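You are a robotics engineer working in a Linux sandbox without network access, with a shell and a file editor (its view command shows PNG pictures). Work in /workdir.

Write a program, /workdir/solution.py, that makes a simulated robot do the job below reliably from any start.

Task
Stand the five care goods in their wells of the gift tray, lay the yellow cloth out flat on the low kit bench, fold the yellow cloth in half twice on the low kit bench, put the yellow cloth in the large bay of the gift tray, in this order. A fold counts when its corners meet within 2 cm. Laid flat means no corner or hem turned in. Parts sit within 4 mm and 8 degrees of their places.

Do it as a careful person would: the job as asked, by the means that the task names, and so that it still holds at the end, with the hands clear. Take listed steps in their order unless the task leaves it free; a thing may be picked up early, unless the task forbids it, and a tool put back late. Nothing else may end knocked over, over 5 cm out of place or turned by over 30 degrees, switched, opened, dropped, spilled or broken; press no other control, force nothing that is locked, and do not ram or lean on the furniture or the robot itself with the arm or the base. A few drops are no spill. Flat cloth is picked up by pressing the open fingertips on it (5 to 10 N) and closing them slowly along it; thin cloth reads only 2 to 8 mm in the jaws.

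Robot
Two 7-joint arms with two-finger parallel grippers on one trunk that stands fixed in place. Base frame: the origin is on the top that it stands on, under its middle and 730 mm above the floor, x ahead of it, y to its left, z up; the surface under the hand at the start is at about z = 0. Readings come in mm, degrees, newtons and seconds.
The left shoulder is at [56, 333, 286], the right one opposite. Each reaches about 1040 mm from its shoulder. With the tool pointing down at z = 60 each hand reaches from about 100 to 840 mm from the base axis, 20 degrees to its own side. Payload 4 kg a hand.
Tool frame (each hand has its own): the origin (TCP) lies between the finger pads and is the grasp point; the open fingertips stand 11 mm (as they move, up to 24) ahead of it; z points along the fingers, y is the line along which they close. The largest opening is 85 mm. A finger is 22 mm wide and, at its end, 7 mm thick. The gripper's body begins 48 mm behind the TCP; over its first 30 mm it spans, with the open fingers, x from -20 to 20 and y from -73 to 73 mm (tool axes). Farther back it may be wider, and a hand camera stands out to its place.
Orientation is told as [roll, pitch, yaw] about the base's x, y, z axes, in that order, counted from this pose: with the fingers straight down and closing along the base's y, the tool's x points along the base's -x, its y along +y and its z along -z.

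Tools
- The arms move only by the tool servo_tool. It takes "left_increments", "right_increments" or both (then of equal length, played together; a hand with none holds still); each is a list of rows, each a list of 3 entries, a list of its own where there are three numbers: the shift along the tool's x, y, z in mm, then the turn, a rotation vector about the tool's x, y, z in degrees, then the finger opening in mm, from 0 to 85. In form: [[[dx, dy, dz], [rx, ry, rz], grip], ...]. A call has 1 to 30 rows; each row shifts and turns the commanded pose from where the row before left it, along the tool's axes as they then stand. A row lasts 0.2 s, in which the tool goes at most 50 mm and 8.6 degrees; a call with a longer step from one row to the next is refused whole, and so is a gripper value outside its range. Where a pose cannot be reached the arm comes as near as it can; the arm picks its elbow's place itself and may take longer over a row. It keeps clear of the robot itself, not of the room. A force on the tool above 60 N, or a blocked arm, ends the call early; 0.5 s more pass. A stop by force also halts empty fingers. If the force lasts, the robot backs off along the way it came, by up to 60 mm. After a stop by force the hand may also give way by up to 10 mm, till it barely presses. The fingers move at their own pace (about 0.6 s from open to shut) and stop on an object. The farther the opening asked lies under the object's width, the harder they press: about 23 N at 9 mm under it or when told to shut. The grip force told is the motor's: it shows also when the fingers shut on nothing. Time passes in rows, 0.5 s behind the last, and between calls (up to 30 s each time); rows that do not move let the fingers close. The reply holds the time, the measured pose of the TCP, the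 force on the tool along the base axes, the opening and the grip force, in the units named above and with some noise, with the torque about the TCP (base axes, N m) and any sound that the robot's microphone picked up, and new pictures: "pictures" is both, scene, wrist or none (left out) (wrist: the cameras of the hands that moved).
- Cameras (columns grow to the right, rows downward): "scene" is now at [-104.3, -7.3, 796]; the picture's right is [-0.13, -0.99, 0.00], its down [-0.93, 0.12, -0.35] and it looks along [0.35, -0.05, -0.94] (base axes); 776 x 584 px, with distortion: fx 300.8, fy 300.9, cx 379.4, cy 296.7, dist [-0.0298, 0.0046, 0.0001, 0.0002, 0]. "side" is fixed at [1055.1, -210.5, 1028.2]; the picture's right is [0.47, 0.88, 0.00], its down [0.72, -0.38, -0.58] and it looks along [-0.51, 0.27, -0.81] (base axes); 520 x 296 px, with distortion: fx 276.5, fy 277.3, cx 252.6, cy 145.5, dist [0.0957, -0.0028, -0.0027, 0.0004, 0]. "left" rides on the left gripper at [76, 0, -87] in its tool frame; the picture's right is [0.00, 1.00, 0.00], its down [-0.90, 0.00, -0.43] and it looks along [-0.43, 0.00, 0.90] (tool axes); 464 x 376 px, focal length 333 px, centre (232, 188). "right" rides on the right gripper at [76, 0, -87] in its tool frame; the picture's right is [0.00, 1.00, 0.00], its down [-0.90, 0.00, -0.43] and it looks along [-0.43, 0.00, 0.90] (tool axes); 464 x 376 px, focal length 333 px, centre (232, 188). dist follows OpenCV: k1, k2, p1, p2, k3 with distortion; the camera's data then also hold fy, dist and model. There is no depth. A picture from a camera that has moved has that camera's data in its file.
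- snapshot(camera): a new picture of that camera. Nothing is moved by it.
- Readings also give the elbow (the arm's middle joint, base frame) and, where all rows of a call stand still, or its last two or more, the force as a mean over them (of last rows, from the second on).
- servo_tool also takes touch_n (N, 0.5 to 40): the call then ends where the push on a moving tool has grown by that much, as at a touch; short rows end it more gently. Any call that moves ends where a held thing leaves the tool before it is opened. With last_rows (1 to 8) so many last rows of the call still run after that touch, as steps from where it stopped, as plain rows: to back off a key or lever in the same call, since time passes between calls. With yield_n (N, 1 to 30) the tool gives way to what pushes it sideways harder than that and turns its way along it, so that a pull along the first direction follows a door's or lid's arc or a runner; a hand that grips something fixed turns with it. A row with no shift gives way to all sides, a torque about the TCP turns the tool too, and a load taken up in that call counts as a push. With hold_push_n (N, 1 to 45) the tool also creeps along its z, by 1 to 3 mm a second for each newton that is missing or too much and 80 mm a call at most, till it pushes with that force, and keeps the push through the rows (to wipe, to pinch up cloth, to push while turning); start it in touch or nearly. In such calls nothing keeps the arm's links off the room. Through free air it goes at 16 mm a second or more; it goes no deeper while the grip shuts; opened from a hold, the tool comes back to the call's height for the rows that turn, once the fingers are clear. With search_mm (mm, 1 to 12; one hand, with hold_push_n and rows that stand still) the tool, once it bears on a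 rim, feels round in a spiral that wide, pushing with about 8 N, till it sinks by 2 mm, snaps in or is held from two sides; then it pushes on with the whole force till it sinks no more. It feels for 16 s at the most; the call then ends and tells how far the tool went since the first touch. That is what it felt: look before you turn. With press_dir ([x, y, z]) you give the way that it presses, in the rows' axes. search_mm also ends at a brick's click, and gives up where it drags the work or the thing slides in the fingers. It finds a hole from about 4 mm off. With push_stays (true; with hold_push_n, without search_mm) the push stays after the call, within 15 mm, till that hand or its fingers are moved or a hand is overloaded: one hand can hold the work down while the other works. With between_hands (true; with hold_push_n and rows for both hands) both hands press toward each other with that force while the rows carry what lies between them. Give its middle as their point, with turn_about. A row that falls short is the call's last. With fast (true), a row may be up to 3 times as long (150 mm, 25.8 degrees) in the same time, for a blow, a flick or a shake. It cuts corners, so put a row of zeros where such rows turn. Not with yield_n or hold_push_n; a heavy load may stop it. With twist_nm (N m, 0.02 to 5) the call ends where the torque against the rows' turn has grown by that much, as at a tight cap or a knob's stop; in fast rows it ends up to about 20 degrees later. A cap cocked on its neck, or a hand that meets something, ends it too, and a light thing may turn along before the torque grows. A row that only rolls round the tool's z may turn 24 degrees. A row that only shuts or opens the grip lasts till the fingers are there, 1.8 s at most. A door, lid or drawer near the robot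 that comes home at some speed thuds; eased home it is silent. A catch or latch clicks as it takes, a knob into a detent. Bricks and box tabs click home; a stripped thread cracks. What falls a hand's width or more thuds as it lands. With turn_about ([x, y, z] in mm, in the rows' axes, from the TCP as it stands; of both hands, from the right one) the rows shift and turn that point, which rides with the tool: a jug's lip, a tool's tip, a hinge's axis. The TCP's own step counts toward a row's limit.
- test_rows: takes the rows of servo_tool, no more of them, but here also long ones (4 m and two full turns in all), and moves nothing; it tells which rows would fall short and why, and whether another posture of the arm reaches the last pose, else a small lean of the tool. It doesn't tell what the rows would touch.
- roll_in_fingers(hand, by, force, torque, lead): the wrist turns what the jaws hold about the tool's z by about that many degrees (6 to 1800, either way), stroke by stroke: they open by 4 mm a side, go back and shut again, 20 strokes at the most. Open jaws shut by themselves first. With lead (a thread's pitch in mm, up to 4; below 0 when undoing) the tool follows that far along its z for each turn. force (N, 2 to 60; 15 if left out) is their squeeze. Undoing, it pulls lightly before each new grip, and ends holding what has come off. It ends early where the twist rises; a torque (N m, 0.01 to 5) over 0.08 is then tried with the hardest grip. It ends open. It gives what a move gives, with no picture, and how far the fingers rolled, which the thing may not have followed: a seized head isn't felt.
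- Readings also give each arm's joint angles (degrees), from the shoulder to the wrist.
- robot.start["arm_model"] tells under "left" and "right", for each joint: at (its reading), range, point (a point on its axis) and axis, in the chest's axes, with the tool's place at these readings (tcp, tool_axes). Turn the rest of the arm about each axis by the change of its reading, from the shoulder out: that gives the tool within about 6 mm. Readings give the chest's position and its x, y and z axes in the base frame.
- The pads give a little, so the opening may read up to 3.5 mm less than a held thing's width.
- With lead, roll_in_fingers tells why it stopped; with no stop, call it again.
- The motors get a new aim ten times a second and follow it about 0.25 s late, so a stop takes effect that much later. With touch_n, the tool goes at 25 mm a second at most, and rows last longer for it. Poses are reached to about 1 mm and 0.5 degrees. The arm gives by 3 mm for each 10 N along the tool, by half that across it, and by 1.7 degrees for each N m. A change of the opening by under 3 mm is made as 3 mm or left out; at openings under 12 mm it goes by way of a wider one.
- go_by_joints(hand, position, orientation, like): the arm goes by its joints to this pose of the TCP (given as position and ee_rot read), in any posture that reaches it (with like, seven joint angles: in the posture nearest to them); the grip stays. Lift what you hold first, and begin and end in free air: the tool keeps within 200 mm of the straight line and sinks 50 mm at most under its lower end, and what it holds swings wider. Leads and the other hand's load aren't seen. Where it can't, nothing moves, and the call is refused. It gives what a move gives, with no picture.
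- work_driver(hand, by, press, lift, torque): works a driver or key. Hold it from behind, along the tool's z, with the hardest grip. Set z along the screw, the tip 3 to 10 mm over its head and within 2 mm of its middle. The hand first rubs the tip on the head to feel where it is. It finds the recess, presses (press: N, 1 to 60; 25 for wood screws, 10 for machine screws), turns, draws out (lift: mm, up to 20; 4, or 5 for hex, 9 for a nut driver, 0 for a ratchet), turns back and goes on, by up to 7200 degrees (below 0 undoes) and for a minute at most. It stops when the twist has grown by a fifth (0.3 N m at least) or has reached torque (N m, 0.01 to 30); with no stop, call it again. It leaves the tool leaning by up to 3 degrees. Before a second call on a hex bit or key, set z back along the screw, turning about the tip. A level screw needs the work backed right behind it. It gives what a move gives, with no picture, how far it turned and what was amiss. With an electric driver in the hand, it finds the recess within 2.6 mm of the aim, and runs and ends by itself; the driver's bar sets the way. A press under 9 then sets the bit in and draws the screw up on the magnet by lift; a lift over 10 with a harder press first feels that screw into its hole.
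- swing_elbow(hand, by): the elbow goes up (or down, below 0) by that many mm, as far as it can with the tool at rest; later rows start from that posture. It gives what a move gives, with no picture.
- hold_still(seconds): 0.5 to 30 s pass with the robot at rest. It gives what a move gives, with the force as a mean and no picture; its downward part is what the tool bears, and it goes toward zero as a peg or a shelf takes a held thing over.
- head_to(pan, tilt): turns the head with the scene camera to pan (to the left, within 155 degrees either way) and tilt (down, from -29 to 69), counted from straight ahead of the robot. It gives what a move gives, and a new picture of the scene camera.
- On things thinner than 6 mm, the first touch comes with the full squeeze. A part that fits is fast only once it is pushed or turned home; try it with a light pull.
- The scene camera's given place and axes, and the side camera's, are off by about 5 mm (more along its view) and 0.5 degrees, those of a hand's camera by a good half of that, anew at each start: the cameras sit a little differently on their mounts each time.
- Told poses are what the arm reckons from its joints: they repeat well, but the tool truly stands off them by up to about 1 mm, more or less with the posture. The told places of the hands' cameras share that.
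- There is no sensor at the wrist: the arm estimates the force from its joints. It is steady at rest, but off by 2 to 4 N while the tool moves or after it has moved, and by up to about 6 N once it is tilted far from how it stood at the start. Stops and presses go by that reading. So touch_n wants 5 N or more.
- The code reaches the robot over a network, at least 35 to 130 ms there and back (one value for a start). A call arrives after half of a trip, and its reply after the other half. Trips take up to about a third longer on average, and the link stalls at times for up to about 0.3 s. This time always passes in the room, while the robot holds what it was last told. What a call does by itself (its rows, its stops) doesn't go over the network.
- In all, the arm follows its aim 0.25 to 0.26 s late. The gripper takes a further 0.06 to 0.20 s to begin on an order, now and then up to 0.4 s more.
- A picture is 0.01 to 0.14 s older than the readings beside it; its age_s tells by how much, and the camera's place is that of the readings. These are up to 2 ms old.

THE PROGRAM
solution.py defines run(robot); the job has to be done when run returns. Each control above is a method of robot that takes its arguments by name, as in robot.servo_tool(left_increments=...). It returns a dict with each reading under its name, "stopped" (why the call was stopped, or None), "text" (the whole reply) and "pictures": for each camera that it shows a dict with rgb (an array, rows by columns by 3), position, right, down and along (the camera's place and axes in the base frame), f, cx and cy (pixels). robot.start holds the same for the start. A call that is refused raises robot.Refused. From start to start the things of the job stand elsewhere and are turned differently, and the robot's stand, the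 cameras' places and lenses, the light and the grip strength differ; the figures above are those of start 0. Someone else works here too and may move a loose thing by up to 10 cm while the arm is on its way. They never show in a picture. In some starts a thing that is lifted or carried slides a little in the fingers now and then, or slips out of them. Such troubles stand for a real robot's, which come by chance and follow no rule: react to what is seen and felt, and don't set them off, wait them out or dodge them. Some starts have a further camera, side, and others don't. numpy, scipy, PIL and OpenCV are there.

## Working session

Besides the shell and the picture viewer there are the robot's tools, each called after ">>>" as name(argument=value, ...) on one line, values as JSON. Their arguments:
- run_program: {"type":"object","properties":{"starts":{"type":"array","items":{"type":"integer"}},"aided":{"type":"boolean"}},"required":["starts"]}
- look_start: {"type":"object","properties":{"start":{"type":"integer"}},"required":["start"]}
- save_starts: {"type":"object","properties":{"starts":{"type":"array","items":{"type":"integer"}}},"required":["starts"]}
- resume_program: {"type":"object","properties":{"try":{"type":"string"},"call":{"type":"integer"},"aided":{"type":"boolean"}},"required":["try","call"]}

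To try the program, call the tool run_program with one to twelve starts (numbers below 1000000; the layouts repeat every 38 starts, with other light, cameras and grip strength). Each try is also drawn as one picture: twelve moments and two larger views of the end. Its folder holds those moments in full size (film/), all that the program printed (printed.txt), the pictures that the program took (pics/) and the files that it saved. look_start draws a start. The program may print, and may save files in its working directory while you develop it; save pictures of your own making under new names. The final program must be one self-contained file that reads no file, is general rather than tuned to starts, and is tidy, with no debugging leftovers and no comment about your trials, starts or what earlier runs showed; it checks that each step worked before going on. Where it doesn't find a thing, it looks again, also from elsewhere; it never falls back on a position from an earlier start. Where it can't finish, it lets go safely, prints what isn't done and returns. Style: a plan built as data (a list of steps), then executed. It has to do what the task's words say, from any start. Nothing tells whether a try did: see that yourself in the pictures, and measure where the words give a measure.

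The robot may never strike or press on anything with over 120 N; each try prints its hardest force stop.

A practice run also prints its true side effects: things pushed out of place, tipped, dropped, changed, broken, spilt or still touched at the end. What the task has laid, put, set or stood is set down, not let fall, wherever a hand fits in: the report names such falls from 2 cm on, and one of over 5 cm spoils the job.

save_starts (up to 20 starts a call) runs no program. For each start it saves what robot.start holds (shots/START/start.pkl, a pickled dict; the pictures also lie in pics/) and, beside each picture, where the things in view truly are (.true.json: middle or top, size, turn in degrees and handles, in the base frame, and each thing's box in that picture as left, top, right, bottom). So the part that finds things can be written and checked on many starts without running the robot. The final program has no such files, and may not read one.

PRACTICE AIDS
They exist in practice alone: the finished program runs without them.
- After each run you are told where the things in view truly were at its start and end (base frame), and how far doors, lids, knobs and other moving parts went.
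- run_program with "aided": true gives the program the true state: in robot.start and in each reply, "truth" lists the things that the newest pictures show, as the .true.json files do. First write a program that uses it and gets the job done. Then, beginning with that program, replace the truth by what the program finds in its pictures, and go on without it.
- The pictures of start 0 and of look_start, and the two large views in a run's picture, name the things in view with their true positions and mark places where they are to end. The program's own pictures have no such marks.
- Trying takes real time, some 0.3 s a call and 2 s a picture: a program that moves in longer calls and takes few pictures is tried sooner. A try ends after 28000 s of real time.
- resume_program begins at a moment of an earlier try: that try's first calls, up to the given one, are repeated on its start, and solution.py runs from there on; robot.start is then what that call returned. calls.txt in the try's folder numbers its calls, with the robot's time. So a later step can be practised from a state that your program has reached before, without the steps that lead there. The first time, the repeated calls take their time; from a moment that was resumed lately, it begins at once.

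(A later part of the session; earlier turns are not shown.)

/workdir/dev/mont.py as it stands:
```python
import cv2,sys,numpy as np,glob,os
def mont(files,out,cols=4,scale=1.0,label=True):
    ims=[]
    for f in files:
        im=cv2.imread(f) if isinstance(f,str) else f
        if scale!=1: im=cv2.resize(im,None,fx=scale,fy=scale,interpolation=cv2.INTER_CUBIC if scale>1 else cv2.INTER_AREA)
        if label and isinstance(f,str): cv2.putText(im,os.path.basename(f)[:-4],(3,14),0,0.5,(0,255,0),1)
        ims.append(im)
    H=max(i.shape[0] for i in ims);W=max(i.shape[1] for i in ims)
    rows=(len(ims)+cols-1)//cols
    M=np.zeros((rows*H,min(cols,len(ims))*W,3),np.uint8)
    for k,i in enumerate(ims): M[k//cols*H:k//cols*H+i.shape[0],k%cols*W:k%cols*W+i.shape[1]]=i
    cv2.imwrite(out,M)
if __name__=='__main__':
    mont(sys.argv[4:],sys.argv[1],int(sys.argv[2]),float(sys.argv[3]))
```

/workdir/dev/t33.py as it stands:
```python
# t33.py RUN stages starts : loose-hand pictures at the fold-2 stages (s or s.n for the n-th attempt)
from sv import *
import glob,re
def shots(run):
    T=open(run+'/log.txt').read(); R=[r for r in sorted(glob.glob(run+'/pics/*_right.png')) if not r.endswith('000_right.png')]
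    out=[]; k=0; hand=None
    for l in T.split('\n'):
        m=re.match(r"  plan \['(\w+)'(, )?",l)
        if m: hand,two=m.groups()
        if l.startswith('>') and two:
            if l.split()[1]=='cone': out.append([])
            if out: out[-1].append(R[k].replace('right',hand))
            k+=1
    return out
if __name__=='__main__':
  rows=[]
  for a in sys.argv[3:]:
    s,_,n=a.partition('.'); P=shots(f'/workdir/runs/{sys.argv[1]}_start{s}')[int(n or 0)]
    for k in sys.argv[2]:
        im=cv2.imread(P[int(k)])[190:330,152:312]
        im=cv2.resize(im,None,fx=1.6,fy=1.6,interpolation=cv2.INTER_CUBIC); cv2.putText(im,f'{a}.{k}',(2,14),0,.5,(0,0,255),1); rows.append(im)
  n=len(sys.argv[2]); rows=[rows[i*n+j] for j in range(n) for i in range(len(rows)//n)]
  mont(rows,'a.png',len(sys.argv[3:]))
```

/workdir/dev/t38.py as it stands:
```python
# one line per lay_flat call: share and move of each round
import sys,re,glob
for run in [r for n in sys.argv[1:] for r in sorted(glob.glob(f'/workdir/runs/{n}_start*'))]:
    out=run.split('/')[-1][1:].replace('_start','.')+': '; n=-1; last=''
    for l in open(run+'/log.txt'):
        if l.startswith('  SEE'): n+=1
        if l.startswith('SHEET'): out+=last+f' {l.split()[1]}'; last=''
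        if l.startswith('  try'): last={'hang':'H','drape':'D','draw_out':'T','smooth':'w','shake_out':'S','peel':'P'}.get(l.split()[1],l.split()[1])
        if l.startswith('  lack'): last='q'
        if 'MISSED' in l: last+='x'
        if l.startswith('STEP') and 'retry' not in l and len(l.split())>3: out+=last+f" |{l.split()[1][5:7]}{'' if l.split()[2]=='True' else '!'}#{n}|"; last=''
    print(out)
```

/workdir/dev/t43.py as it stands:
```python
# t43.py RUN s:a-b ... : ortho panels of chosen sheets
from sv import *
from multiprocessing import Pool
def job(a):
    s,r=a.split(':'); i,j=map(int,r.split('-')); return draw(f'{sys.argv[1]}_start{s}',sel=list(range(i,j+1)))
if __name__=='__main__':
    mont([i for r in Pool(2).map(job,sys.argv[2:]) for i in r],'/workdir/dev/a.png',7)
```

>>> run_program(starts=[32,33,34,2,24,35,20,3,9,10,11,6], aided=true)

```text
start 32: the program ran to its end; ended at 673 s after 220 calls; force stops 0; side effects: none; picture: runs/030_start32/film.png
truly, at the start (base frame, mm): tin of table wax middle [434.0, 711.0, 21.0], turned 177.0 degrees; small oil bottle middle [349.0, 626.0, 51.0], turned 58.0 degrees; turned wax dauber middle [509.0, 628.0, 36.0], turned -47.0 degrees; blue filler stick middle [403.0, 591.0, 33.0], turned 44.0 degrees; red rubbing block middle [575.0, 586.0, 20.0], turned -22.0 degrees; yellow cloth middle [650.0, 436.0, 17.0], its own corners [[714.0, 491.0, 1.0], [591.0, 496.0, 1.0], [560.0, 374.0, 17.0], [697.0, 378.0, 1.0]], 31% lying open; low kit bench top [304.0, 92.0, 0.0], turned -135.0 degrees; large bay of the gift tray top [297.0, 396.0, 6.0], turned -135.0 degrees; care goods board middle [446.0, 597.0, 10.0], turned -149.0 degrees; gift tray middle [322.0, 371.0, 13.0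], turned -135.0 degrees
truly, at the end (base frame, mm): tin of table wax middle [434.0, 711.0, 21.0], turned 177.0 degrees; small oil bottle middle [349.0, 626.0, 51.0], turned 58.0 degrees; turned wax dauber middle [509.0, 628.0, 36.0], turned -47.0 degrees; blue filler stick middle [403.0, 591.0, 33.0], turned 44.0 degrees; red rubbing block middle [575.0, 586.0, 20.0], turned -22.0 degrees; yellow cloth middle [384.0, -94.0, 12.0], its own corners [[449.0, -73.0, 1.0], [376.0, -11.0, 18.0], [434.0, 11.0, 4.0], [457.0, -127.0, 2.0]], 32% lying open; low kit bench top [304.0, 92.0, 0.0], turned -135.0 degrees; large bay of the gift tray top [297.0, 396.0, 6.0], turned -135.0 degrees; oak pressure bar middle [424.0, -198.0, -205.0], turned -135.0 degrees; banding parts board middle [361.0, -134.0, -214.0], turned -135.0 degrees; rough oak board middle [42.0, -651.0, 61.0], turned 45.0 degrees; maple banding strip middle [134.0, -361.0, -201.0], turned -45.0 degrees
L178 A6 B12 P6 L672!

start 33: the program ran to its end; ended at 681 s after 232 calls; force stops 0; side effects: none; picture: runs/030_start33/film.png
truly, at the start (base frame, mm): tin of table wax middle [443.0, 465.0, 22.0], turned 4.0 degrees; small oil bottle middle [494.0, 552.0, 51.0], turned 147.0 degrees; turned wax dauber middle [465.0, 610.0, 36.0], turned -124.0 degrees; blue filler stick middle [352.0, 525.0, 24.0], turned 72.0 degrees; red rubbing block middle [353.0, 629.0, 24.0], turned 144.0 degrees; yellow cloth middle [654.0, 421.0, 18.0], its own corners [[702.0, 498.0, 1.0], [583.0, 478.0, 1.0], [654.0, 258.0, 12.0], [752.0, 401.0, 3.0]], 32% lying open; low kit bench top [304.0, 92.0, 0.0], turned -135.0 degrees; large bay of the gift tray top [297.0, 396.0, 6.0], turned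 -135.0 degrees; care goods board middle [435.0, 583.0, 10.0], turned -135.0 degrees; gift tray middle [322.0, 371.0, 13.0], turned -135.0 degrees
truly, at the end (base frame, mm): tin of table wax middle [443.0, 465.0, 22.0], turned 4.0 degrees; small oil bottle middle [494.0, 552.0, 51.0], turned 147.0 degrees; turned wax dauber middle [465.0, 610.0, 36.0], turned -124.0 degrees; blue filler stick middle [352.0, 525.0, 24.0], turned 72.0 degrees; red rubbing block middle [353.0, 629.0, 24.0], turned 144.0 degrees; yellow cloth middle [419.0, -16.0, 9.0], its own corners [[373.0, 16.0, 14.0], [613.0, 34.0, 7.0], [411.0, -47.0, 1.0], [277.0, -94.0, 6.0]], 50% lying open; low kit bench top [304.0, 92.0, 0.0], turned -135.0 degrees; large bay of the gift tray top [297.0, 396.0, 6.0], turned -135.0 degrees; rough oak board middle [42.0, -651.0, 61.0], turned 45.0 degrees; oak pressure bar middle [424.0, -198.0, -205.0], turned -135.0 degrees; banding parts board middle [361.0, -134.0, -214.0], turned -135.0 degrees; gift tray middle [322.0, 371.0, 13.0], turned -135.0 degrees
L159 A7 B98! L681!

start 34: the program ran to its end; ended at 653 s after 231 calls; force stops 0; side effects: none; picture: runs/030_start34/film.png
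truly, at the start (base frame, mm): tin of table wax middle [438.0, 505.0, 22.0], turned -71.0 degrees; small oil bottle middle [548.0, 545.0, 42.0], turned -18.0 degrees; turned wax dauber middle [399.0, 641.0, 36.0], turned -50.0 degrees; blue filler stick middle [465.0, 626.0, 24.0], turned 84.0 degrees; red rubbing block middle [337.0, 497.0, 24.0], turned 141.0 degrees; yellow cloth middle [619.0, 377.0, 17.0], its own corners [[707.0, 420.0, 2.0], [581.0, 444.0, 1.0], [527.0, 357.0, 5.0], [726.0, 321.0, 5.0]], 32% lying open; low kit bench top [269.0, 57.0, 0.0], turned -135.0 degrees; large bay of the gift tray top [262.0, 361.0, 6.0], turned -135.0 degrees; care goods board middle [400.0, 548.0, 10.0], turned -135.0 degrees; gift tray middle [286.0, 336.0, 13.0], turned -135.0 degrees
truly, at the end (base frame, mm): tin of table wax middle [438.0, 505.0, 22.0], turned -71.0 degrees; small oil bottle middle [548.0, 545.0, 42.0], turned -18.0 degrees; turned wax dauber middle [399.0, 641.0, 36.0], turned -50.0 degrees; blue filler stick middle [465.0, 626.0, 24.0], turned 84.0 degrees; red rubbing block middle [337.0, 497.0, 24.0], turned 141.0 degrees; yellow cloth middle [361.0, -31.0, 15.0], its own corners [[474.0, -35.0, 1.0], [279.0, -157.0, 1.0], [459.0, -32.0, 21.0], [289.0, 91.0, 1.0]], 35% lying open; low kit bench top [269.0, 57.0, 0.0], turned -135.0 degrees; large bay of the gift tray top [262.0, 361.0, 6.0], turned -135.0 degrees; gift tray middle [286.0, 336.0, 13.0], turned -135.0 degrees
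L150 A11 B106! L652!

start 2: the program ran to its end; ended at 685 s after 232 calls; force stops 0; side effects: none; picture: runs/030_start2/film.png
truly, at the start (base frame, mm): tin of table wax middle [483.0, 614.0, 22.0], turned -59.0 degrees; small oil bottle middle [509.0, 549.0, 51.0], turned 44.0 degrees; turned wax dauber middle [425.0, 481.0, 36.0], turned -36.0 degrees; blue filler stick middle [556.0, 608.0, 24.0], turned 62.0 degrees; red rubbing block middle [387.0, 658.0, 24.0], turned 146.0 degrees; yellow cloth middle [676.0, 375.0, 17.0], its own corners [[721.0, 432.0, 1.0], [618.0, 408.0, 1.0], [652.0, 315.0, 61.0], [770.0, 367.0, 2.0]], 29% lying open; low kit bench top [304.0, 92.0, 0.0], turned -135.0 degrees; large bay of the gift tray top [297.0, 396.0, 6.0], turned -135.0 degrees; care goods board middle [409.0, 581.0, 10.0], turned -137.0 degrees; gift tray middle [322.0, 371.0, 13.0], turned -135.0 degrees
truly, at the end (base frame, mm): tin of table wax middle [483.0, 614.0, 22.0], turned -59.0 degrees; small oil bottle middle [509.0, 549.0, 51.0], turned 44.0 degrees; turned wax dauber middle [425.0, 481.0, 36.0], turned -36.0 degrees; blue filler stick middle [556.0, 608.0, 24.0], turned 62.0 degrees; red rubbing block middle [387.0, 658.0, 24.0], turned 146.0 degrees; yellow cloth middle [413.0, -26.0, 8.0], its own corners [[609.0, 29.0, 11.0], [339.0, 13.0, 23.0], [259.0, -75.0, 4.0], [377.0, -77.0, 13.0]], 37% lying open; low kit bench top [304.0, 92.0, 0.0], turned -135.0 degrees; large bay of the gift tray top [297.0, 396.0, 6.0], turned -135.0 degrees; walnut banding strip middle [537.0, 42.0, -201.0], turned -45.0 degrees; cork pad middle [587.0, 92.0, -201.0], turned -45.0 degrees; maple banding strip middle [488.0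, -7.0, -201.0], turned -45.0 degrees; rough oak board middle [42.0, -651.0, 61.0], turned 45.0 degrees; oak pressure bar middle [424.0, -198.0, -205.0], turned -135.0 degrees; banding parts board middle [361.0, -134.0, -214.0], turned -135.0 degrees; gift tray middle [322.0, 371.0, 13.0], turned -135.0 degrees
L403 A9 B23! L684!

start 24: the program ran to its end; ended at 702 s after 246 calls; force stops 0; side effects: none; picture: runs/030_start24/film.png
truly, at the start (base frame, mm): tin of table wax middle [398.0, 649.0, 22.0], turned 69.0 degrees; small oil bottle middle [421.0, 482.0, 51.0], turned -3.0 degrees; turned wax dauber middle [414.0, 566.0, 36.0], turned -175.0 degrees; blue filler stick middle [482.0, 592.0, 33.0], turned -171.0 degrees; red rubbing block middle [498.0, 635.0, 24.0], turned -131.0 degrees; yellow cloth middle [656.0, 394.0, 15.0], its own corners [[699.0, 459.0, 1.0], [602.0, 414.0, 1.0], [599.0, 297.0, 3.0], [750.0, 394.0, 2.0]], 31% lying open; low kit bench top [304.0, 92.0, 0.0], turned -135.0 degrees; large bay of the gift tray top [297.0, 396.0, 6.0], turned -135.0 degrees; care goods board middle [448.0, 574.0, 10.0], turned -137.0 degrees; gift tray middle [322.0, 371.0, 13.0], turned -135.0 degrees
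truly, at the end (base frame, mm): tin of table wax middle [398.0, 649.0, 22.0], turned 69.0 degrees; small oil bottle middle [424.0, 483.0, 51.0], turned -8.0 degrees; turned wax dauber middle [414.0, 566.0, 36.0], turned -175.0 degrees; blue filler stick middle [482.0, 592.0, 33.0], turned -171.0 degrees; red rubbing block middle [498.0, 635.0, 24.0], turned -131.0 degrees; yellow cloth middle [444.0, -35.0, 4.0], its own corners [[421.0, 170.0, 3.0], [269.0, -64.0, 10.0], [480.0, -225.0, 8.0], [546.0, 11.0, 6.0]], 82% lying open; low kit bench top [304.0, 92.0, 0.0], turned -135.0 degrees; large bay of the gift tray top [297.0, 396.0, 6.0], turned -135.0 degrees; gift tray middle [322.0, 371.0, 13.0], turned -135.0 degrees; care goods board middle [448.0, 574.0, 10.0], turned -137.0 degrees
L347 A10 B14 P13 L702!

start 35: the program ran to its end; ended at 596 s after 192 calls; force stops 0; side effects: none; picture: runs/030_start35/film.png
truly, at the start (base frame, mm): tin of table wax middle [504.0, 497.0, 20.0], turned -22.0 degrees; small oil bottle middle [588.0, 510.0, 17.0], turned -134.0 degrees; turned wax dauber middle [332.0, 615.0, 36.0], turned -170.0 degrees; blue filler stick middle [381.0, 545.0, 33.0], turned 162.0 degrees; red rubbing block middle [441.0, 637.0, 24.0], turned 50.0 degrees; yellow cloth middle [638.0, 370.0, 15.0], its own corners [[694.0, 451.0, 1.0], [581.0, 419.0, 1.0], [620.0, 323.0, 37.0], [731.0, 340.0, 2.0]], 32% lying open; low kit bench top [304.0, 92.0, 0.0], turned -135.0 degrees; large bay of the gift tray top [297.0, 396.0, 6.0], turned -135.0 degrees; care goods board middle [439.0, 588.0, 10.0], turned -131.0 degrees; gift tray middle [322.0, 371.0, 13.0], turned -135.0 degrees
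truly, at the end (base frame, mm): tin of table wax middle [504.0, 497.0, 20.0], turned -22.0 degrees; small oil bottle middle [588.0, 510.0, 17.0], turned -134.0 degrees; turned wax dauber middle [332.0, 615.0, 36.0], turned -170.0 degrees; blue filler stick middle [381.0, 545.0, 33.0], turned 162.0 degrees; red rubbing block middle [441.0, 637.0, 24.0], turned 50.0 degrees; yellow cloth middle [404.0, -35.0, 7.0], its own corners [[224.0, -59.0, 7.0], [377.0, 66.0, 10.0], [601.0, -86.0, 8.0], [342.0, -54.0, 4.0]], 41% lying open; low kit bench top [304.0, 92.0, 0.0], turned -135.0 degrees; large bay of the gift tray top [297.0, 396.0, 6.0], turned -135.0 degrees; care goods board middle [439.0, 588.0, 10.0], turned -131.0 degrees; gift tray middle [322.0, 371.0, 13.0], turned -135.0 degrees
L596!

start 20: the program ran to its end; ended at 736 s after 244 calls; force stops 0; side effects: none; picture: runs/030_start20/film.png
truly, at the start (base frame, mm): tin of table wax middle [430.0, 420.0, 20.0], turned -70.0 degrees; small oil bottle middle [399.0, 500.0, 51.0], turned 99.0 degrees; turned wax dauber middle [357.0, 606.0, 36.0], turned -53.0 degrees; blue filler stick middle [426.0, 572.0, 33.0], turned -137.0 degrees; red rubbing block middle [468.0, 625.0, 21.0], turned -59.0 degrees; yellow cloth middle [610.0, 325.0, 23.0], its own corners [[676.0, 389.0, 3.0], [554.0, 368.0, 1.0], [533.0, 292.0, 35.0], [700.0, 286.0, 3.0]], 21% lying open; low kit bench top [269.0, 57.0, 0.0], turned -135.0 degrees; large bay of the gift tray top [262.0, 361.0, 6.0], turned -135.0 degrees; care goods board middle [404.0, 548.0, 10.0], turned -133.0 degrees; gift tray middle [286.0, 336.0, 13.0], turned -135.0 degrees
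truly, at the end (base frame, mm): tin of table wax middle [430.0, 420.0, 20.0], turned -70.0 degrees; small oil bottle middle [399.0, 500.0, 51.0], turned 99.0 degrees; turned wax dauber middle [357.0, 606.0, 36.0], turned -53.0 degrees; blue filler stick middle [426.0, 572.0, 33.0], turned -137.0 degrees; red rubbing block middle [468.0, 625.0, 21.0], turned -59.0 degrees; yellow cloth middle [489.0, -79.0, 4.0], its own corners [[368.0, -238.0, 11.0], [424.0, -5.0, 2.0], [642.0, 64.0, 3.0], [372.0, -7.0, 14.0]], 54% lying open; low kit bench top [269.0, 57.0, 0.0], turned -135.0 degrees; large bay of the gift tray top [262.0, 361.0, 6.0], turned -135.0 degrees; oak pressure bar middle [389.0, -233.0, -205.0], turned -135.0 degrees; banding parts board middle [325.0, -170.0, -214.0], turned -135.0 degrees
L176 A5 B13 P25 L736!

start 3: the program ran to its end; ended at 708 s after 250 calls; force stops 0; side effects: none; picture: runs/030_start3/film.png
truly, at the start (base frame, mm): tin of table wax middle [402.0, 505.0, 22.0], turned 16.0 degrees; small oil bottle middle [583.0, 576.0, 42.0], turned -30.0 degrees; turned wax dauber middle [328.0, 576.0, 36.0], turned -167.0 degrees; blue filler stick middle [521.0, 589.0, 33.0], turned -27.0 degrees; red rubbing block middle [477.0, 638.0, 24.0], turned -1.0 degrees; yellow cloth middle [650.0, 428.0, 19.0], its own corners [[725.0, 500.0, 1.0], [608.0, 488.0, 1.0], [572.0, 379.0, 13.0], [763.0, 394.0, 3.0]], 29% lying open; low kit bench top [304.0, 92.0, 0.0], turned -135.0 degrees; large bay of the gift tray top [297.0, 396.0, 6.0], turned -135.0 degrees; care goods board middle [435.0, 583.0, 10.0], turned -135.0 degrees; gift tray middle [322.0, 371.0, 13.0], turned -135.0 degrees
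truly, at the end (base frame, mm): tin of table wax middle [402.0, 505.0, 22.0], turned 16.0 degrees; small oil bottle middle [583.0, 576.0, 42.0], turned -30.0 degrees; turned wax dauber middle [328.0, 576.0, 36.0], turned -167.0 degrees; blue filler stick middle [521.0, 589.0, 33.0], turned -27.0 degrees; red rubbing block middle [477.0, 638.0, 24.0], turned -1.0 degrees; yellow cloth middle [397.0, -18.0, 3.0], its own corners [[597.0, 27.0, 1.0], [351.0, 172.0, 1.0], [230.0, -21.0, 1.0], [430.0, -179.0, 1.0]], 93% lying open; low kit bench top [304.0, 92.0, 0.0], turned -135.0 degrees; large bay of the gift tray top [297.0, 396.0, 6.0], turned -135.0 degrees; gift tray middle [322.0, 371.0, 13.0], turned -135.0 degrees
L152 A6 B11 P11 L708!

start 9: the program ran to its end; ended at 698 s after 222 calls; force stops 0; side effects: none; picture: runs/030_start9/film.png
truly, at the start (base frame, mm): tin of table wax middle [429.0, 494.0, 22.0], turned 15.0 degrees; small oil bottle middle [506.0, 514.0, 51.0], turned 29.0 degrees; turned wax dauber middle [390.0, 619.0, 36.0], turned 178.0 degrees; blue filler stick middle [377.0, 682.0, 24.0], turned -55.0 degrees; red rubbing block middle [336.0, 546.0, 15.0], turned -135.0 degrees; yellow cloth middle [674.0, 349.0, 16.0], its own corners [[760.0, 417.0, 2.0], [637.0, 401.0, 1.0], [556.0, 279.0, 13.0], [743.0, 306.0, 1.0]], 32% lying open; low kit bench top [304.0, 92.0, 0.0], turned -135.0 degrees; large bay of the gift tray top [297.0, 396.0, 6.0], turned -135.0 degrees; care goods board middle [448.0, 573.0, 10.0], turned -136.0 degrees; gift tray middle [322.0, 371.0, 13.0], turned -135.0 degrees
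truly, at the end (base frame, mm): tin of table wax middle [429.0, 494.0, 22.0], turned 15.0 degrees; small oil bottle middle [506.0, 514.0, 51.0], turned 29.0 degrees; turned wax dauber middle [390.0, 619.0, 36.0], turned 178.0 degrees; blue filler stick middle [377.0, 682.0, 24.0], turned -55.0 degrees; red rubbing block middle [336.0, 546.0, 15.0], turned -135.0 degrees; yellow cloth middle [415.0, -31.0, 8.0], its own corners [[353.0, -31.0, 3.0], [248.0, -115.0, 1.0], [358.0, -27.0, 1.0], [538.0, -20.0, 1.0]], 50% lying open; low kit bench top [304.0, 92.0, 0.0], turned -135.0 degrees; large bay of the gift tray top [297.0, 396.0, 6.0], turned -135.0 degrees; walnut banding strip middle [537.0, 42.0, -201.0], turned -45.0 degrees; cork pad middle [587.0, 92.0, -201.0], turned -45.0 degrees; maple banding strip middle [488.0, -7.0, -201.0], turned -45.0 degrees; rough oak board middle [42.0, -651.0, 61.0], turned 45.0 degrees; oak pressure bar middle [424.0, -198.0, -205.0], turned -135.0 degrees; banding parts board middle [361.0, -134.0, -214.0], turned -135.0 degrees; gift tray middle [322.0, 371.0, 13.0], turned -135.0 degrees
L154 A7 B14! L697!

start 10: the program ran to its end; ended at 704 s after 249 calls; force stops 0; side effects: none; picture: runs/030_start10/film.png
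truly, at the start (base frame, mm): tin of table wax middle [388.0, 523.0, 22.0], turned -107.0 degrees; small oil bottle middle [473.0, 559.0, 51.0], turned 70.0 degrees; turned wax dauber middle [526.0, 635.0, 27.0], turned 84.0 degrees; blue filler stick middle [567.0, 558.0, 24.0], turned -78.0 degrees; red rubbing block middle [407.0, 676.0, 24.0], turned -87.0 degrees; yellow cloth middle [671.0, 370.0, 20.0], its own corners [[718.0, 443.0, 1.0], [608.0, 413.0, 1.0], [611.0, 292.0, 1.0], [757.0, 363.0, 3.0]], 26% lying open; low kit bench top [304.0, 92.0, 0.0], turned -135.0 degrees; large bay of the gift tray top [297.0, 396.0, 6.0], turned -135.0 degrees; care goods board middle [435.0, 583.0, 10.0], turned -135.0 degrees; gift tray middle [322.0, 371.0, 13.0], turned -135.0 degrees
truly, at the end (base frame, mm): tin of table wax middle [388.0, 523.0, 22.0], turned -107.0 degrees; small oil bottle middle [473.0, 559.0, 51.0], turned 70.0 degrees; turned wax dauber middle [526.0, 635.0, 27.0], turned 84.0 degrees; blue filler stick middle [567.0, 558.0, 24.0], turned -78.0 degrees; red rubbing block middle [407.0, 676.0, 24.0], turned -87.0 degrees; yellow cloth middle [353.0, -62.0, 5.0], its own corners [[255.0, 115.0, 1.0], [331.0, -116.0, 9.0], [420.0, -188.0, 1.0], [528.0, 12.0, 1.0]], 75% lying open; low kit bench top [304.0, 92.0, 0.0], turned -135.0 degrees; large bay of the gift tray top [297.0, 396.0, 6.0], turned -135.0 degrees; gift tray middle [322.0, 371.0, 13.0], turned -135.0 degrees
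L349 A4 B9 P6 L703!

start 11: the program ran to its end; ended at 644 s after 212 calls; force stops 0; side effects: none; picture: runs/030_start11/film.png
truly, at the start (base frame, mm): tin of table wax middle [544.0, 602.0, 21.0], turned -76.0 degrees; small oil bottle middle [286.0, 589.0, 42.0], turned 44.0 degrees; turned wax dauber middle [494.0, 670.0, 27.0], turned 132.0 degrees; blue filler stick middle [433.0, 541.0, 33.0], turned 154.0 degrees; red rubbing block middle [438.0, 695.0, 24.0], turned 125.0 degrees; yellow cloth middle [626.0, 427.0, 18.0], its own corners [[660.0, 501.0, 1.0], [552.0, 463.0, 1.0], [587.0, 336.0, 2.0], [724.0, 420.0, 3.0]], 28% lying open; low kit bench top [304.0, 92.0, 0.0], turned -135.0 degrees; large bay of the gift tray top [297.0, 396.0, 6.0], turned -135.0 degrees; gift tray middle [322.0, 371.0, 13.0], turned -135.0 degrees; care goods board middle [435.0, 583.0, 10.0], turned -135.0 degrees
truly, at the end (base frame, mm): tin of table wax middle [544.0, 602.0, 21.0], turned -76.0 degrees; small oil bottle middle [286.0, 589.0, 42.0], turned 44.0 degrees; turned wax dauber middle [494.0, 670.0, 27.0], turned 132.0 degrees; blue filler stick middle [433.0, 541.0, 33.0], turned 154.0 degrees; red rubbing block middle [438.0, 695.0, 24.0], turned 125.0 degrees; yellow cloth middle [388.0, -89.0, 10.0], its own corners [[392.0, -37.0, 1.0], [352.0, -172.0, 2.0], [338.0, -119.0, 1.0], [513.0, 33.0, 10.0]], 43% lying open; low kit bench top [304.0, 92.0, 0.0], turned -135.0 degrees; large bay of the gift tray top [297.0, 396.0, 6.0], turned -135.0 degrees; oak pressure bar middle [424.0, -198.0, -205.0], turned -135.0 degrees; banding parts board middle [361.0, -134.0, -214.0], turned -135.0 degrees; rough oak board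 middle [42.0, -651.0, 61.0], turned 45.0 degrees; maple banding strip middle [134.0, -361.0, -201.0], turned -45.0 degrees
L183 A5 B10 P8 L644!

start 6: the program ran to its end; ended at 668 s after 234 calls; force stops 0; side effects: none; picture: runs/030_start6/film.png
truly, at the start (base frame, mm): tin of table wax middle [399.0, 472.0, 22.0], turned -136.0 degrees; small oil bottle middle [473.0, 539.0, 51.0], turned -136.0 degrees; turned wax dauber middle [436.0, 624.0, 36.0], turned -24.0 degrees; blue filler stick middle [337.0, 490.0, 33.0], turned -134.0 degrees; red rubbing block middle [335.0, 650.0, 22.0], turned 24.0 degrees; yellow cloth middle [636.0, 311.0, 16.0], its own corners [[719.0, 371.0, 5.0], [583.0, 370.0, 1.0], [580.0, 312.0, 31.0], [718.0, 260.0, 5.0]], 22% lying open; low kit bench top [269.0, 57.0, 0.0], turned -135.0 degrees; large bay of the gift tray top [262.0, 361.0, 6.0], turned -135.0 degrees; care goods board middle [390.0, 551.0, 10.0], turned -136.0 degrees; gift tray middle [286.0, 336.0, 13.0], turned -135.0 degrees
truly, at the end (base frame, mm): tin of table wax middle [399.0, 472.0, 22.0], turned -136.0 degrees; small oil bottle middle [473.0, 539.0, 51.0], turned -136.0 degrees; turned wax dauber middle [436.0, 624.0, 36.0], turned -24.0 degrees; blue filler stick middle [337.0, 490.0, 33.0], turned -134.0 degrees; red rubbing block middle [335.0, 650.0, 22.0], turned 24.0 degrees; yellow cloth middle [485.0, -59.0, 14.0], its own corners [[505.0, -47.0, 1.0], [582.0, -122.0, 6.0], [516.0, -58.0, 1.0], [511.0, 47.0, 1.0]], 30% lying open; low kit bench top [269.0, 57.0, 0.0], turned -135.0 degrees; large bay of the gift tray top [262.0, 361.0, 6.0], turned -135.0 degrees; oak pressure bar middle [389.0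, -233.0, -205.0], turned -135.0 degrees; rough oak board middle [7.0, -686.0, 61.0], turned 45.0 degrees; banding parts board middle [325.0, -170.0, -214.0], turned -135.0 degrees
L207 A10 B17 P15 L668!
```

```bash
cd /workdir/dev; export OMP_NUM_THREADS=1; python3 t38.py 030 | cut -c1-260; cd ../runs; for r in 030_start*; do awk -v r=$r '/^V /{v=$2$3$4} /STEP fold_once/{p=1} p&&/^> (shut)/{s=s" "$2" "$(NF-1)$NF} p&&/ misfit/{s=s" m"$2$3$4} p&&/^STEP fold_again [TF]/{print r,v,s; s="";p=0}' $r/log.txt; done; cd ../dev;  python3 t28.py 2 030
```

```text
30.10:  22T 29T 43H 88H 93w 93w 93w 93H 97q 98q |la#10| 49 |on#11| 25 |ag#12| 24 24 |#14| 25P 40T 36P 45H |la!#18|
30.11:  25T 31T 70H 95q 97q |la#4| 49 |on#5| 25 |ag#6| 24 24 |#8| 25P 36T 30P 43T 35P 47T 38P |la!#15|
30.2:  26T 31T 32P 27H 50H 73Hx 75H 93w 96q 97q |la#9| 49 |on#10| 25 |ag!#11| 25P 35T 32P 30P |la!#15|
30.20:  17T 36T 40H 95q 98q |la#4| 49 |on#5| 25 |ag#6| 24 24 |#8| 25P 16P 39T 29P 34P 37T 24P 37D |la!#18|
30.24:  27T 35H 43T 31P 37H 79H 92q 94q 96q |la#8| 49 |on#9| 25 |ag#10| 25 25 |#12| 25P 34T 34H 49H |la!#16|
30.3:  26T 75H 96q 98q |la#3| 49 |on#4| 24 |ag#5| 24 24 |#7| 25P 34T 33Px 33P 33P 50T 36H 80H 83H |la!#16|
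30.32:  27T 64T 42H 96q 98q |la#4| 49 |on#5| 25 |ag#6| 24 25 |#8| 25P 45T 44P 26P 45T 37P 38P |la!#15|
30.33:  28T 77H 95q 98q |la#3| 49 |on#4|x 48 49x 48 49 29 |ag!#9| 28P 55T 35H 40P 49P |la!#14|
30.34:  29T 84H 96q 98q |la#3| 49 |on#4|x 48 49x 48 48 29 |ag!#9| 29P 45T 28P 46T 33H |la!#15|
30.35:  29T 64H 72T 71T 57P 37P 35P 45P 39D 55D 51Px 52P 33P |la!#12|
30.6:  18T 30H 58H 93q 97q |la#4| 48 |on#5| 25 |ag#6| 24 24 |#8| 25P 47T 29Px 30P 32Px 31P 39T |la!#15|
30.9:  28T 76H 96q 98q |la#3| 49 |on#4| 25 |ag!#5| 25P 44T 31P 49T 35Px 36P 49T 29H 39P 42P |la!#15|
030_start10 (15,19,22)  shut [4.3,2.2] m[3.1,3.0,2.1]
030_start11 (19,22,24)  shut [3.6,2.0] m[5.1,9.7,8.4]
030_start2 (15,19,22)  shut [3.0,1.5] m[12.2,11.6,8.7]
030_start20 (15,19,22)  shut [4.8,2.5] m[2.0,2.7,1.4]
030_start24 (19,22,24)  shut [4.0,2.5] m[4.6,5.9,3.9]
030_start3 (19,22,24)  shut [2.9,1.9] m[2.0,3.7,3.2]
030_start32 (15,19,22)  shut [5.1,2.4] m[3.1,7.9,4.0]
030_start33 (19,22,24)  shut [10.8,2.3] m[4.4,10.7,7.8] shut [10.8,2.3] m[4.3,10.7,7.1] shut [9.7,2.3] m[38.9,36.1,20.3]
030_start34 (4,19,22)  shut [2.7,0.3] m[3.7,7.4,4.9] shut [10.8,2.4] m[4.2,6.6,3.4] shut [10.5,2.4] m[47.0,47.8,23.3]
030_start6 (4,19,22)  shut [3.2,2.2] m[2.6,2.7,1.7]
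030_start9 (4,19,22)  shut [4.4,1.6] m[7.4,10.8,9.1]
30.10 15,19,22 f1 len 2/0/2/0 lat 0/-3/-5/-3 w [4.3,2.2] hang -4/-1/0/-8 end len -8/-2/0/-5 lat 0/-6/-1/-2 = 9
30.11 19,22,24 f1 len 1/0/2/-3 lat 0/-2/-4/-5 w [3.6,2.0] hang -3/0/0/-8 end len -9/-2/0/-6 lat -4/-7/0/-4 = 10
30.2 15,19,22 f1 len 2/-4/4/-2 lat 0/-2/-7/0 w [3.0,1.5] hang -6/-3/0/-19 end len -9/-4/0/-17 lat -12/-19/-9/0 = 23
30.20 15,19,22 f1 len -1/1/4/0 lat 0/0/-4/-8 w [4.8,2.5] hang -7/0/-3/-1 end len -10/-1/0/0 lat 0/-3/-2/-9 = 13
30.24 19,22,24 f1 len 4/-2/4/-1 lat -3/-4/-8/0 w [4.0,2.5] hang -8/-1/0/-7 end len -11/-3/0/-5 lat 0/-4/-8/-2 = 14
30.3 19,22,24 f1 len 0/0/-2/1 lat 0/-6/-2/-1 w [2.9,1.9] hang -6/-4/0/-5 end len -11/-6/0/-2 lat -2/-9/-1/0 = 11
30.32 15,19,22 f1 len 2/-2/2/0 lat -4/-8/-2/0 w [3.7,2.4] hang -5/-4/0/-11 end len -10/-5/0/-7 lat -3/-11/-2/0 = 12
30.33 19,22,24 f1 len 4/0/3/-4 lat 0/-2/-3/-2 w  hang  end len -289/-286/0/-10 lat 0/0/-84/-79 = 301
30.33 19,22,24 f1 len 4/1/3/-8 lat -1/0/-2/0 w  hang  end len -290/-287/0/-9 lat 0/-1/-85/-80 = 302
30.33 19,22,24 f1 len 5/1/4/-6 lat -1/-1/-2/0 w [9.7,2.3] hang -37/0/0/-56 end len -30/-9/0/-47 lat -1/-90/-69/0 = 98
30.34 4,19,22 f1 len 6/1/4/-6 lat -3/-3/0/-3 w  hang  end len -289/-288/0/-8 lat 0/-2/-71/-74 = 298
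30.34 4,19,22 f1 len 2/1/1/-6 lat -1/-3/0/-5 w  hang  end len -292/-291/0/-13 lat 0/-2/-63/-62 = 299
30.34 4,19,22 f1 len 4/2/1/-12 lat -4/-6/0/-2 w [10.5,2.4] hang -36/0/0/-52 end len -48/-20/0/-58 lat 0/-102/-88/-4 = 106
30.6 4,19,22 f1 len -3/-2/0/-1 lat -5/-6/0/-1 w [3.2,2.2] hang -8/-4/0/-7 end len -15/-8/0/-4 lat 0/-4/-1/-3 = 17
30.9 4,19,22 f1 len 2/-3/4/0 lat 0/-4/-1/0 w [3.2,1.6] hang -5/-3/0/-8 end len -7/-2/0/-5 lat -9/-14/0/0 = 14
```

```bash
cd /workdir/dev; cat t42.py; ls ../runs/030_start33/pics | sed -n 1,200p | grep -v json | tr '\n' ' ' | cut -c1-1500; grep -n "^>\|MISSED\|HOLD\|  plan \[" ../runs/030_start33/log.txt | sed -n 8,24p | cut -c1-200
```

```text
from t33 import *
rows=[]
for a in sys.argv[2:]:
    r,s,*n=a.split('.'); P=shots(f'/workdir/runs/0{r}_start{s}')[int((n or [0])[0])]
    for k in sys.argv[1]:
        im=cv2.imread(P[int(k)])[195:275,142:322]
        im=cv2.resize(im,None,fx=2.6,fy=2.6,interpolation=cv2.INTER_CUBIC); im=cv2.addWeighted(im,2,cv2.GaussianBlur(im,(0,0),3),-1,0); cv2.putText(im,f'{a}.{k}',(2,14),0,.5,(0,0,255),1); rows.append(im)
mont(rows,'a.png',4)
000_left.png 000_right.png 000_scene.png 000_side.png 003_left.png 004_left.png 006_left.png 007_left.png 009_left.png 010_left.png 014_left.png 015_left.png 017_left.png 026_left.png 027_left.png 029_left.png 050_left.png 051_left.png 053_left.png 064_left.png 065_left.png 067_left.png 084_left.png 086_left.png 087_left.png 104_left.png 104_right.png 106_left.png 106_right.png 114_left.png 115_left.png 116_left.png 126_left.png 127_left.png 128_left.png 144_left.png 144_right.png 146_left.png 146_right.png 154_left.png 155_left.png 156_left.png 165_left.png 166_left.png 168_left.png 183_left.png 183_right.png 185_left.png 185_right.png 188_left.png 188_right.png 190_left.png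 190_right.png 192_left.png 192_right.png 197_left.png 198_left.png 200_left.png 201_left.png 202_left.png 203_left.png 216_left.png 218_left.png 219_left.png 226_left.png 227_left.png 228_left.png 245_left.png 246_left.png 247_left.png 261_left.png 262_left.png 264_left.png 
83:  plan ['right', 'left'] 74 90 -90
84:> part [[266,-38,1],[274,-40,2],[527,-115,1],[525,-115,1]] 0.5 [21.2, 2.3]
85:> shut [[267,-38,1],[280,-47,3],[527,-115,1],[525,-115,1]] 0.5 [10.8, 2.3]
86:  MISSED t258/506 |r [397, -72, 28] [0, -3, 74] F[-1, 1, -2] w10.8 g20 |l [430, 46, 43] [0, -3, -106] F[0, 3, 0] w2.3 g21 
93: HOLD 1 [[528.0, -45.0], [307.0, 18.0]]
105: HOLD 1 [[404.0, -61.0], [436.0, 51.0]]
106:  plan ['right', 'left'] 74 90 -90
107:> part [[271,-40,1],[280,-45,3],[532,-114,1],[529,-114,1]] 0.5 [21.6, 2.3]
108:> shut [[271,-40,1],[283,-47,3],[532,-114,1],[529,-114,1]] 0.5 [10.8, 2.3]
109:  MISSED t344/702 |r [403, -63, 29] [0, -3, 74] F[2, 0, -2] w10.8 g21 |l [436, 51, 44] [0, -3, -107] F[0, 1, 0] w2.3 g21 
116: HOLD 1 [[530.0, -45.0], [310.0, 20.0]]
128: HOLD 1 [[407.0, -57.0], [438.0, 53.0]]
129:  plan ['right', 'left'] 74 90 -90
130:> part [[275,-35,1],[283,-39,3],[533,-114,1],[530,-113,1]] 0.5 [21.6, 2.3]
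131:> shut [[275,-35,1],[287,-44,3],[532,-114,1],[530,-113,1]] 0.4 [9.7, 2.3]
132:> z40 [[284,-38,1],[302,-54,2],[513,-116,1],[512,-113,1]] 0.4 [9.7, 2.3]
134:> up [[397,-45,1],[392,-111,57],[421,-116,38],[436,-52,1]] 0.1 [9.7, 2.3]
```

```bash
cd /workdir/dev; cat > t45.py <<'E'
# t45.py RUN starts: first 'part' and 'shut' picture of the right hand
import sys,glob,re,cv2,numpy as np
from mont import mont
rows=[]
for s in sys.argv[2:]:
    P=sorted(glob.glob(f'/workdir/runs/{sys.argv[1]}_start{s}/pics/*_right.png'))[1:3]
    for k,p in enumerate(P):
        im=cv2.imread(p)[150:290,122:342]
        im=cv2.resize(im,None,fx=1.8,fy=1.8,interpolation=cv2.INTER_CUBIC); g=im.astype('f4'); im=np.clip(g+1.2*(g-cv2.GaussianBlur(g,(0,0),6)),0,255).astype('u1'); cv2.putText(im,f'{s}.{k}',(2,14),0,.5,(0,0,255),1); rows.append(im)
mont(rows,'a.png',4)
E
python3 t45.py 030 33 34 3 10 6 9 11 32
```

```text
(no output)
```

View /workdir/dev/a.png

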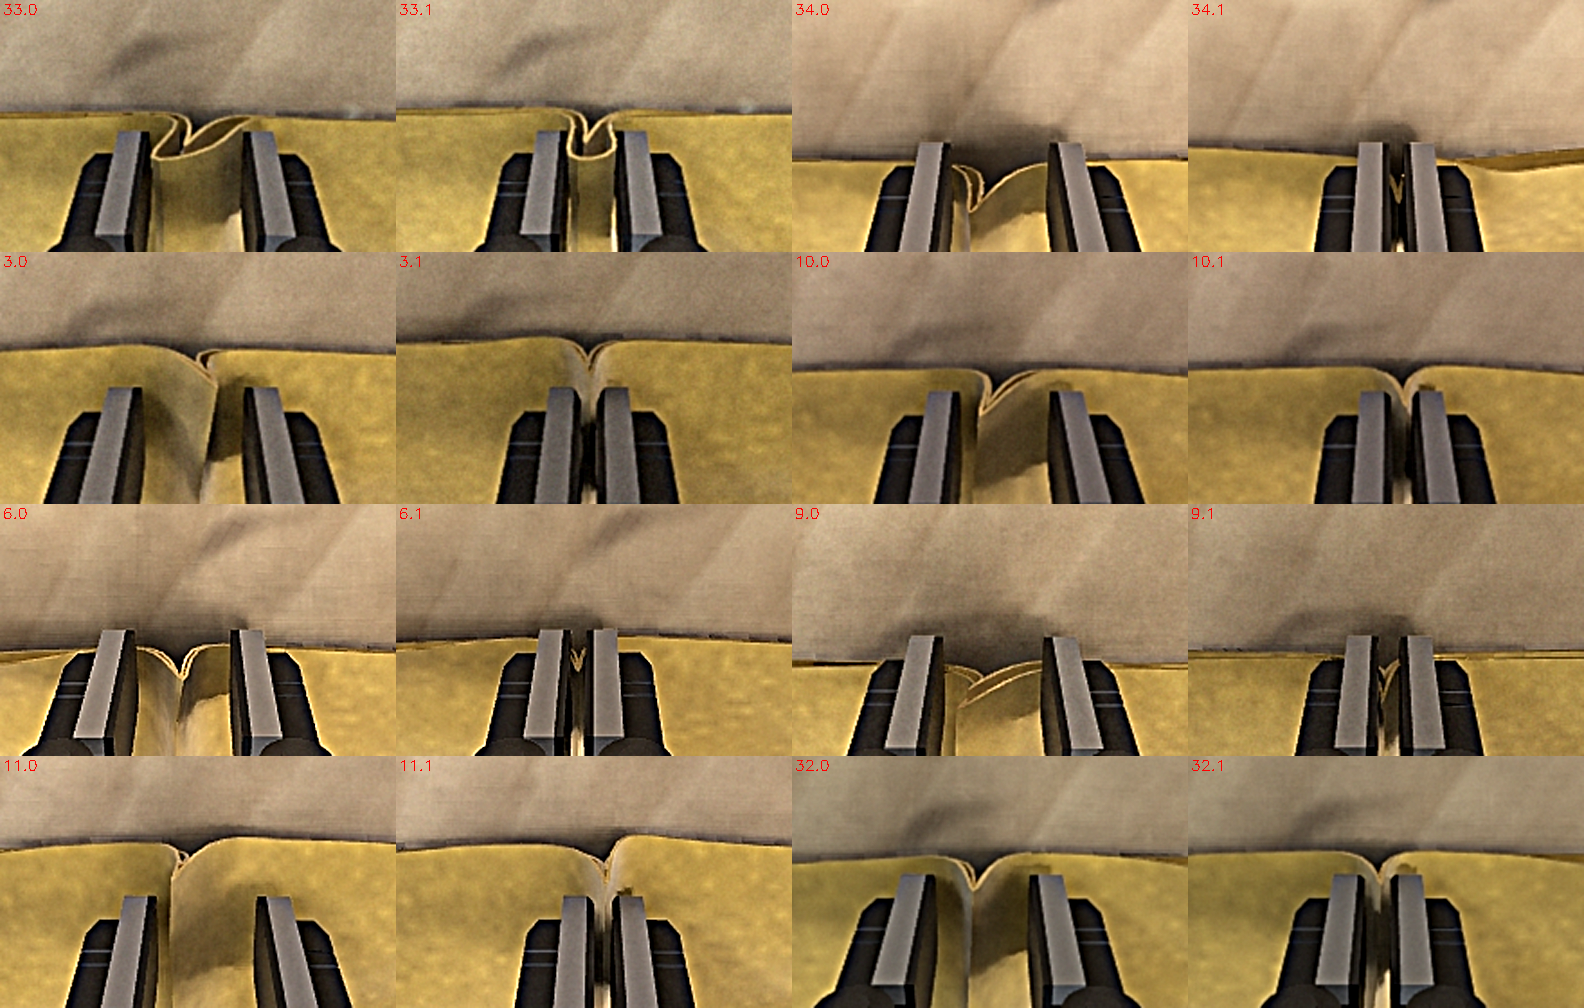

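```bash
cd /workdir/dev; cat > t46.py <<'E'
# t46.py RUN starts: the crease hand when the loose hand has shut
import sys,glob,re,cv2,numpy as np
from mont import mont
rows=[]
for s in sys.argv[2:]:
    p=sorted(glob.glob(f'/workdir/runs/{sys.argv[1]}_start{s}/pics/*_right.png'))[2].replace('right','left')
    im=cv2.imread(p)[140:300,112:352]
    im=cv2.resize(im,None,fx=1.6,fy=1.6,interpolation=cv2.INTER_CUBIC); g=im.astype('f4'); im=np.clip(g+1.2*(g-cv2.GaussianBlur(g,(0,0),6)),0,255).astype('u1'); cv2.putText(im,f'{s}',(2,14),0,.5,(0,0,255),1); rows.append(im)
mont(rows,'a.png',4)
E
python3 t46.py 030 34 2 9 3 11 10 32 24; cp a.png b.png; export OMP_NUM_THREADS=1; python3 t43.py 030 35:0-6 32:8-14 11:8-14 3:7-13 9:5-11
```

```text
(no output)
```

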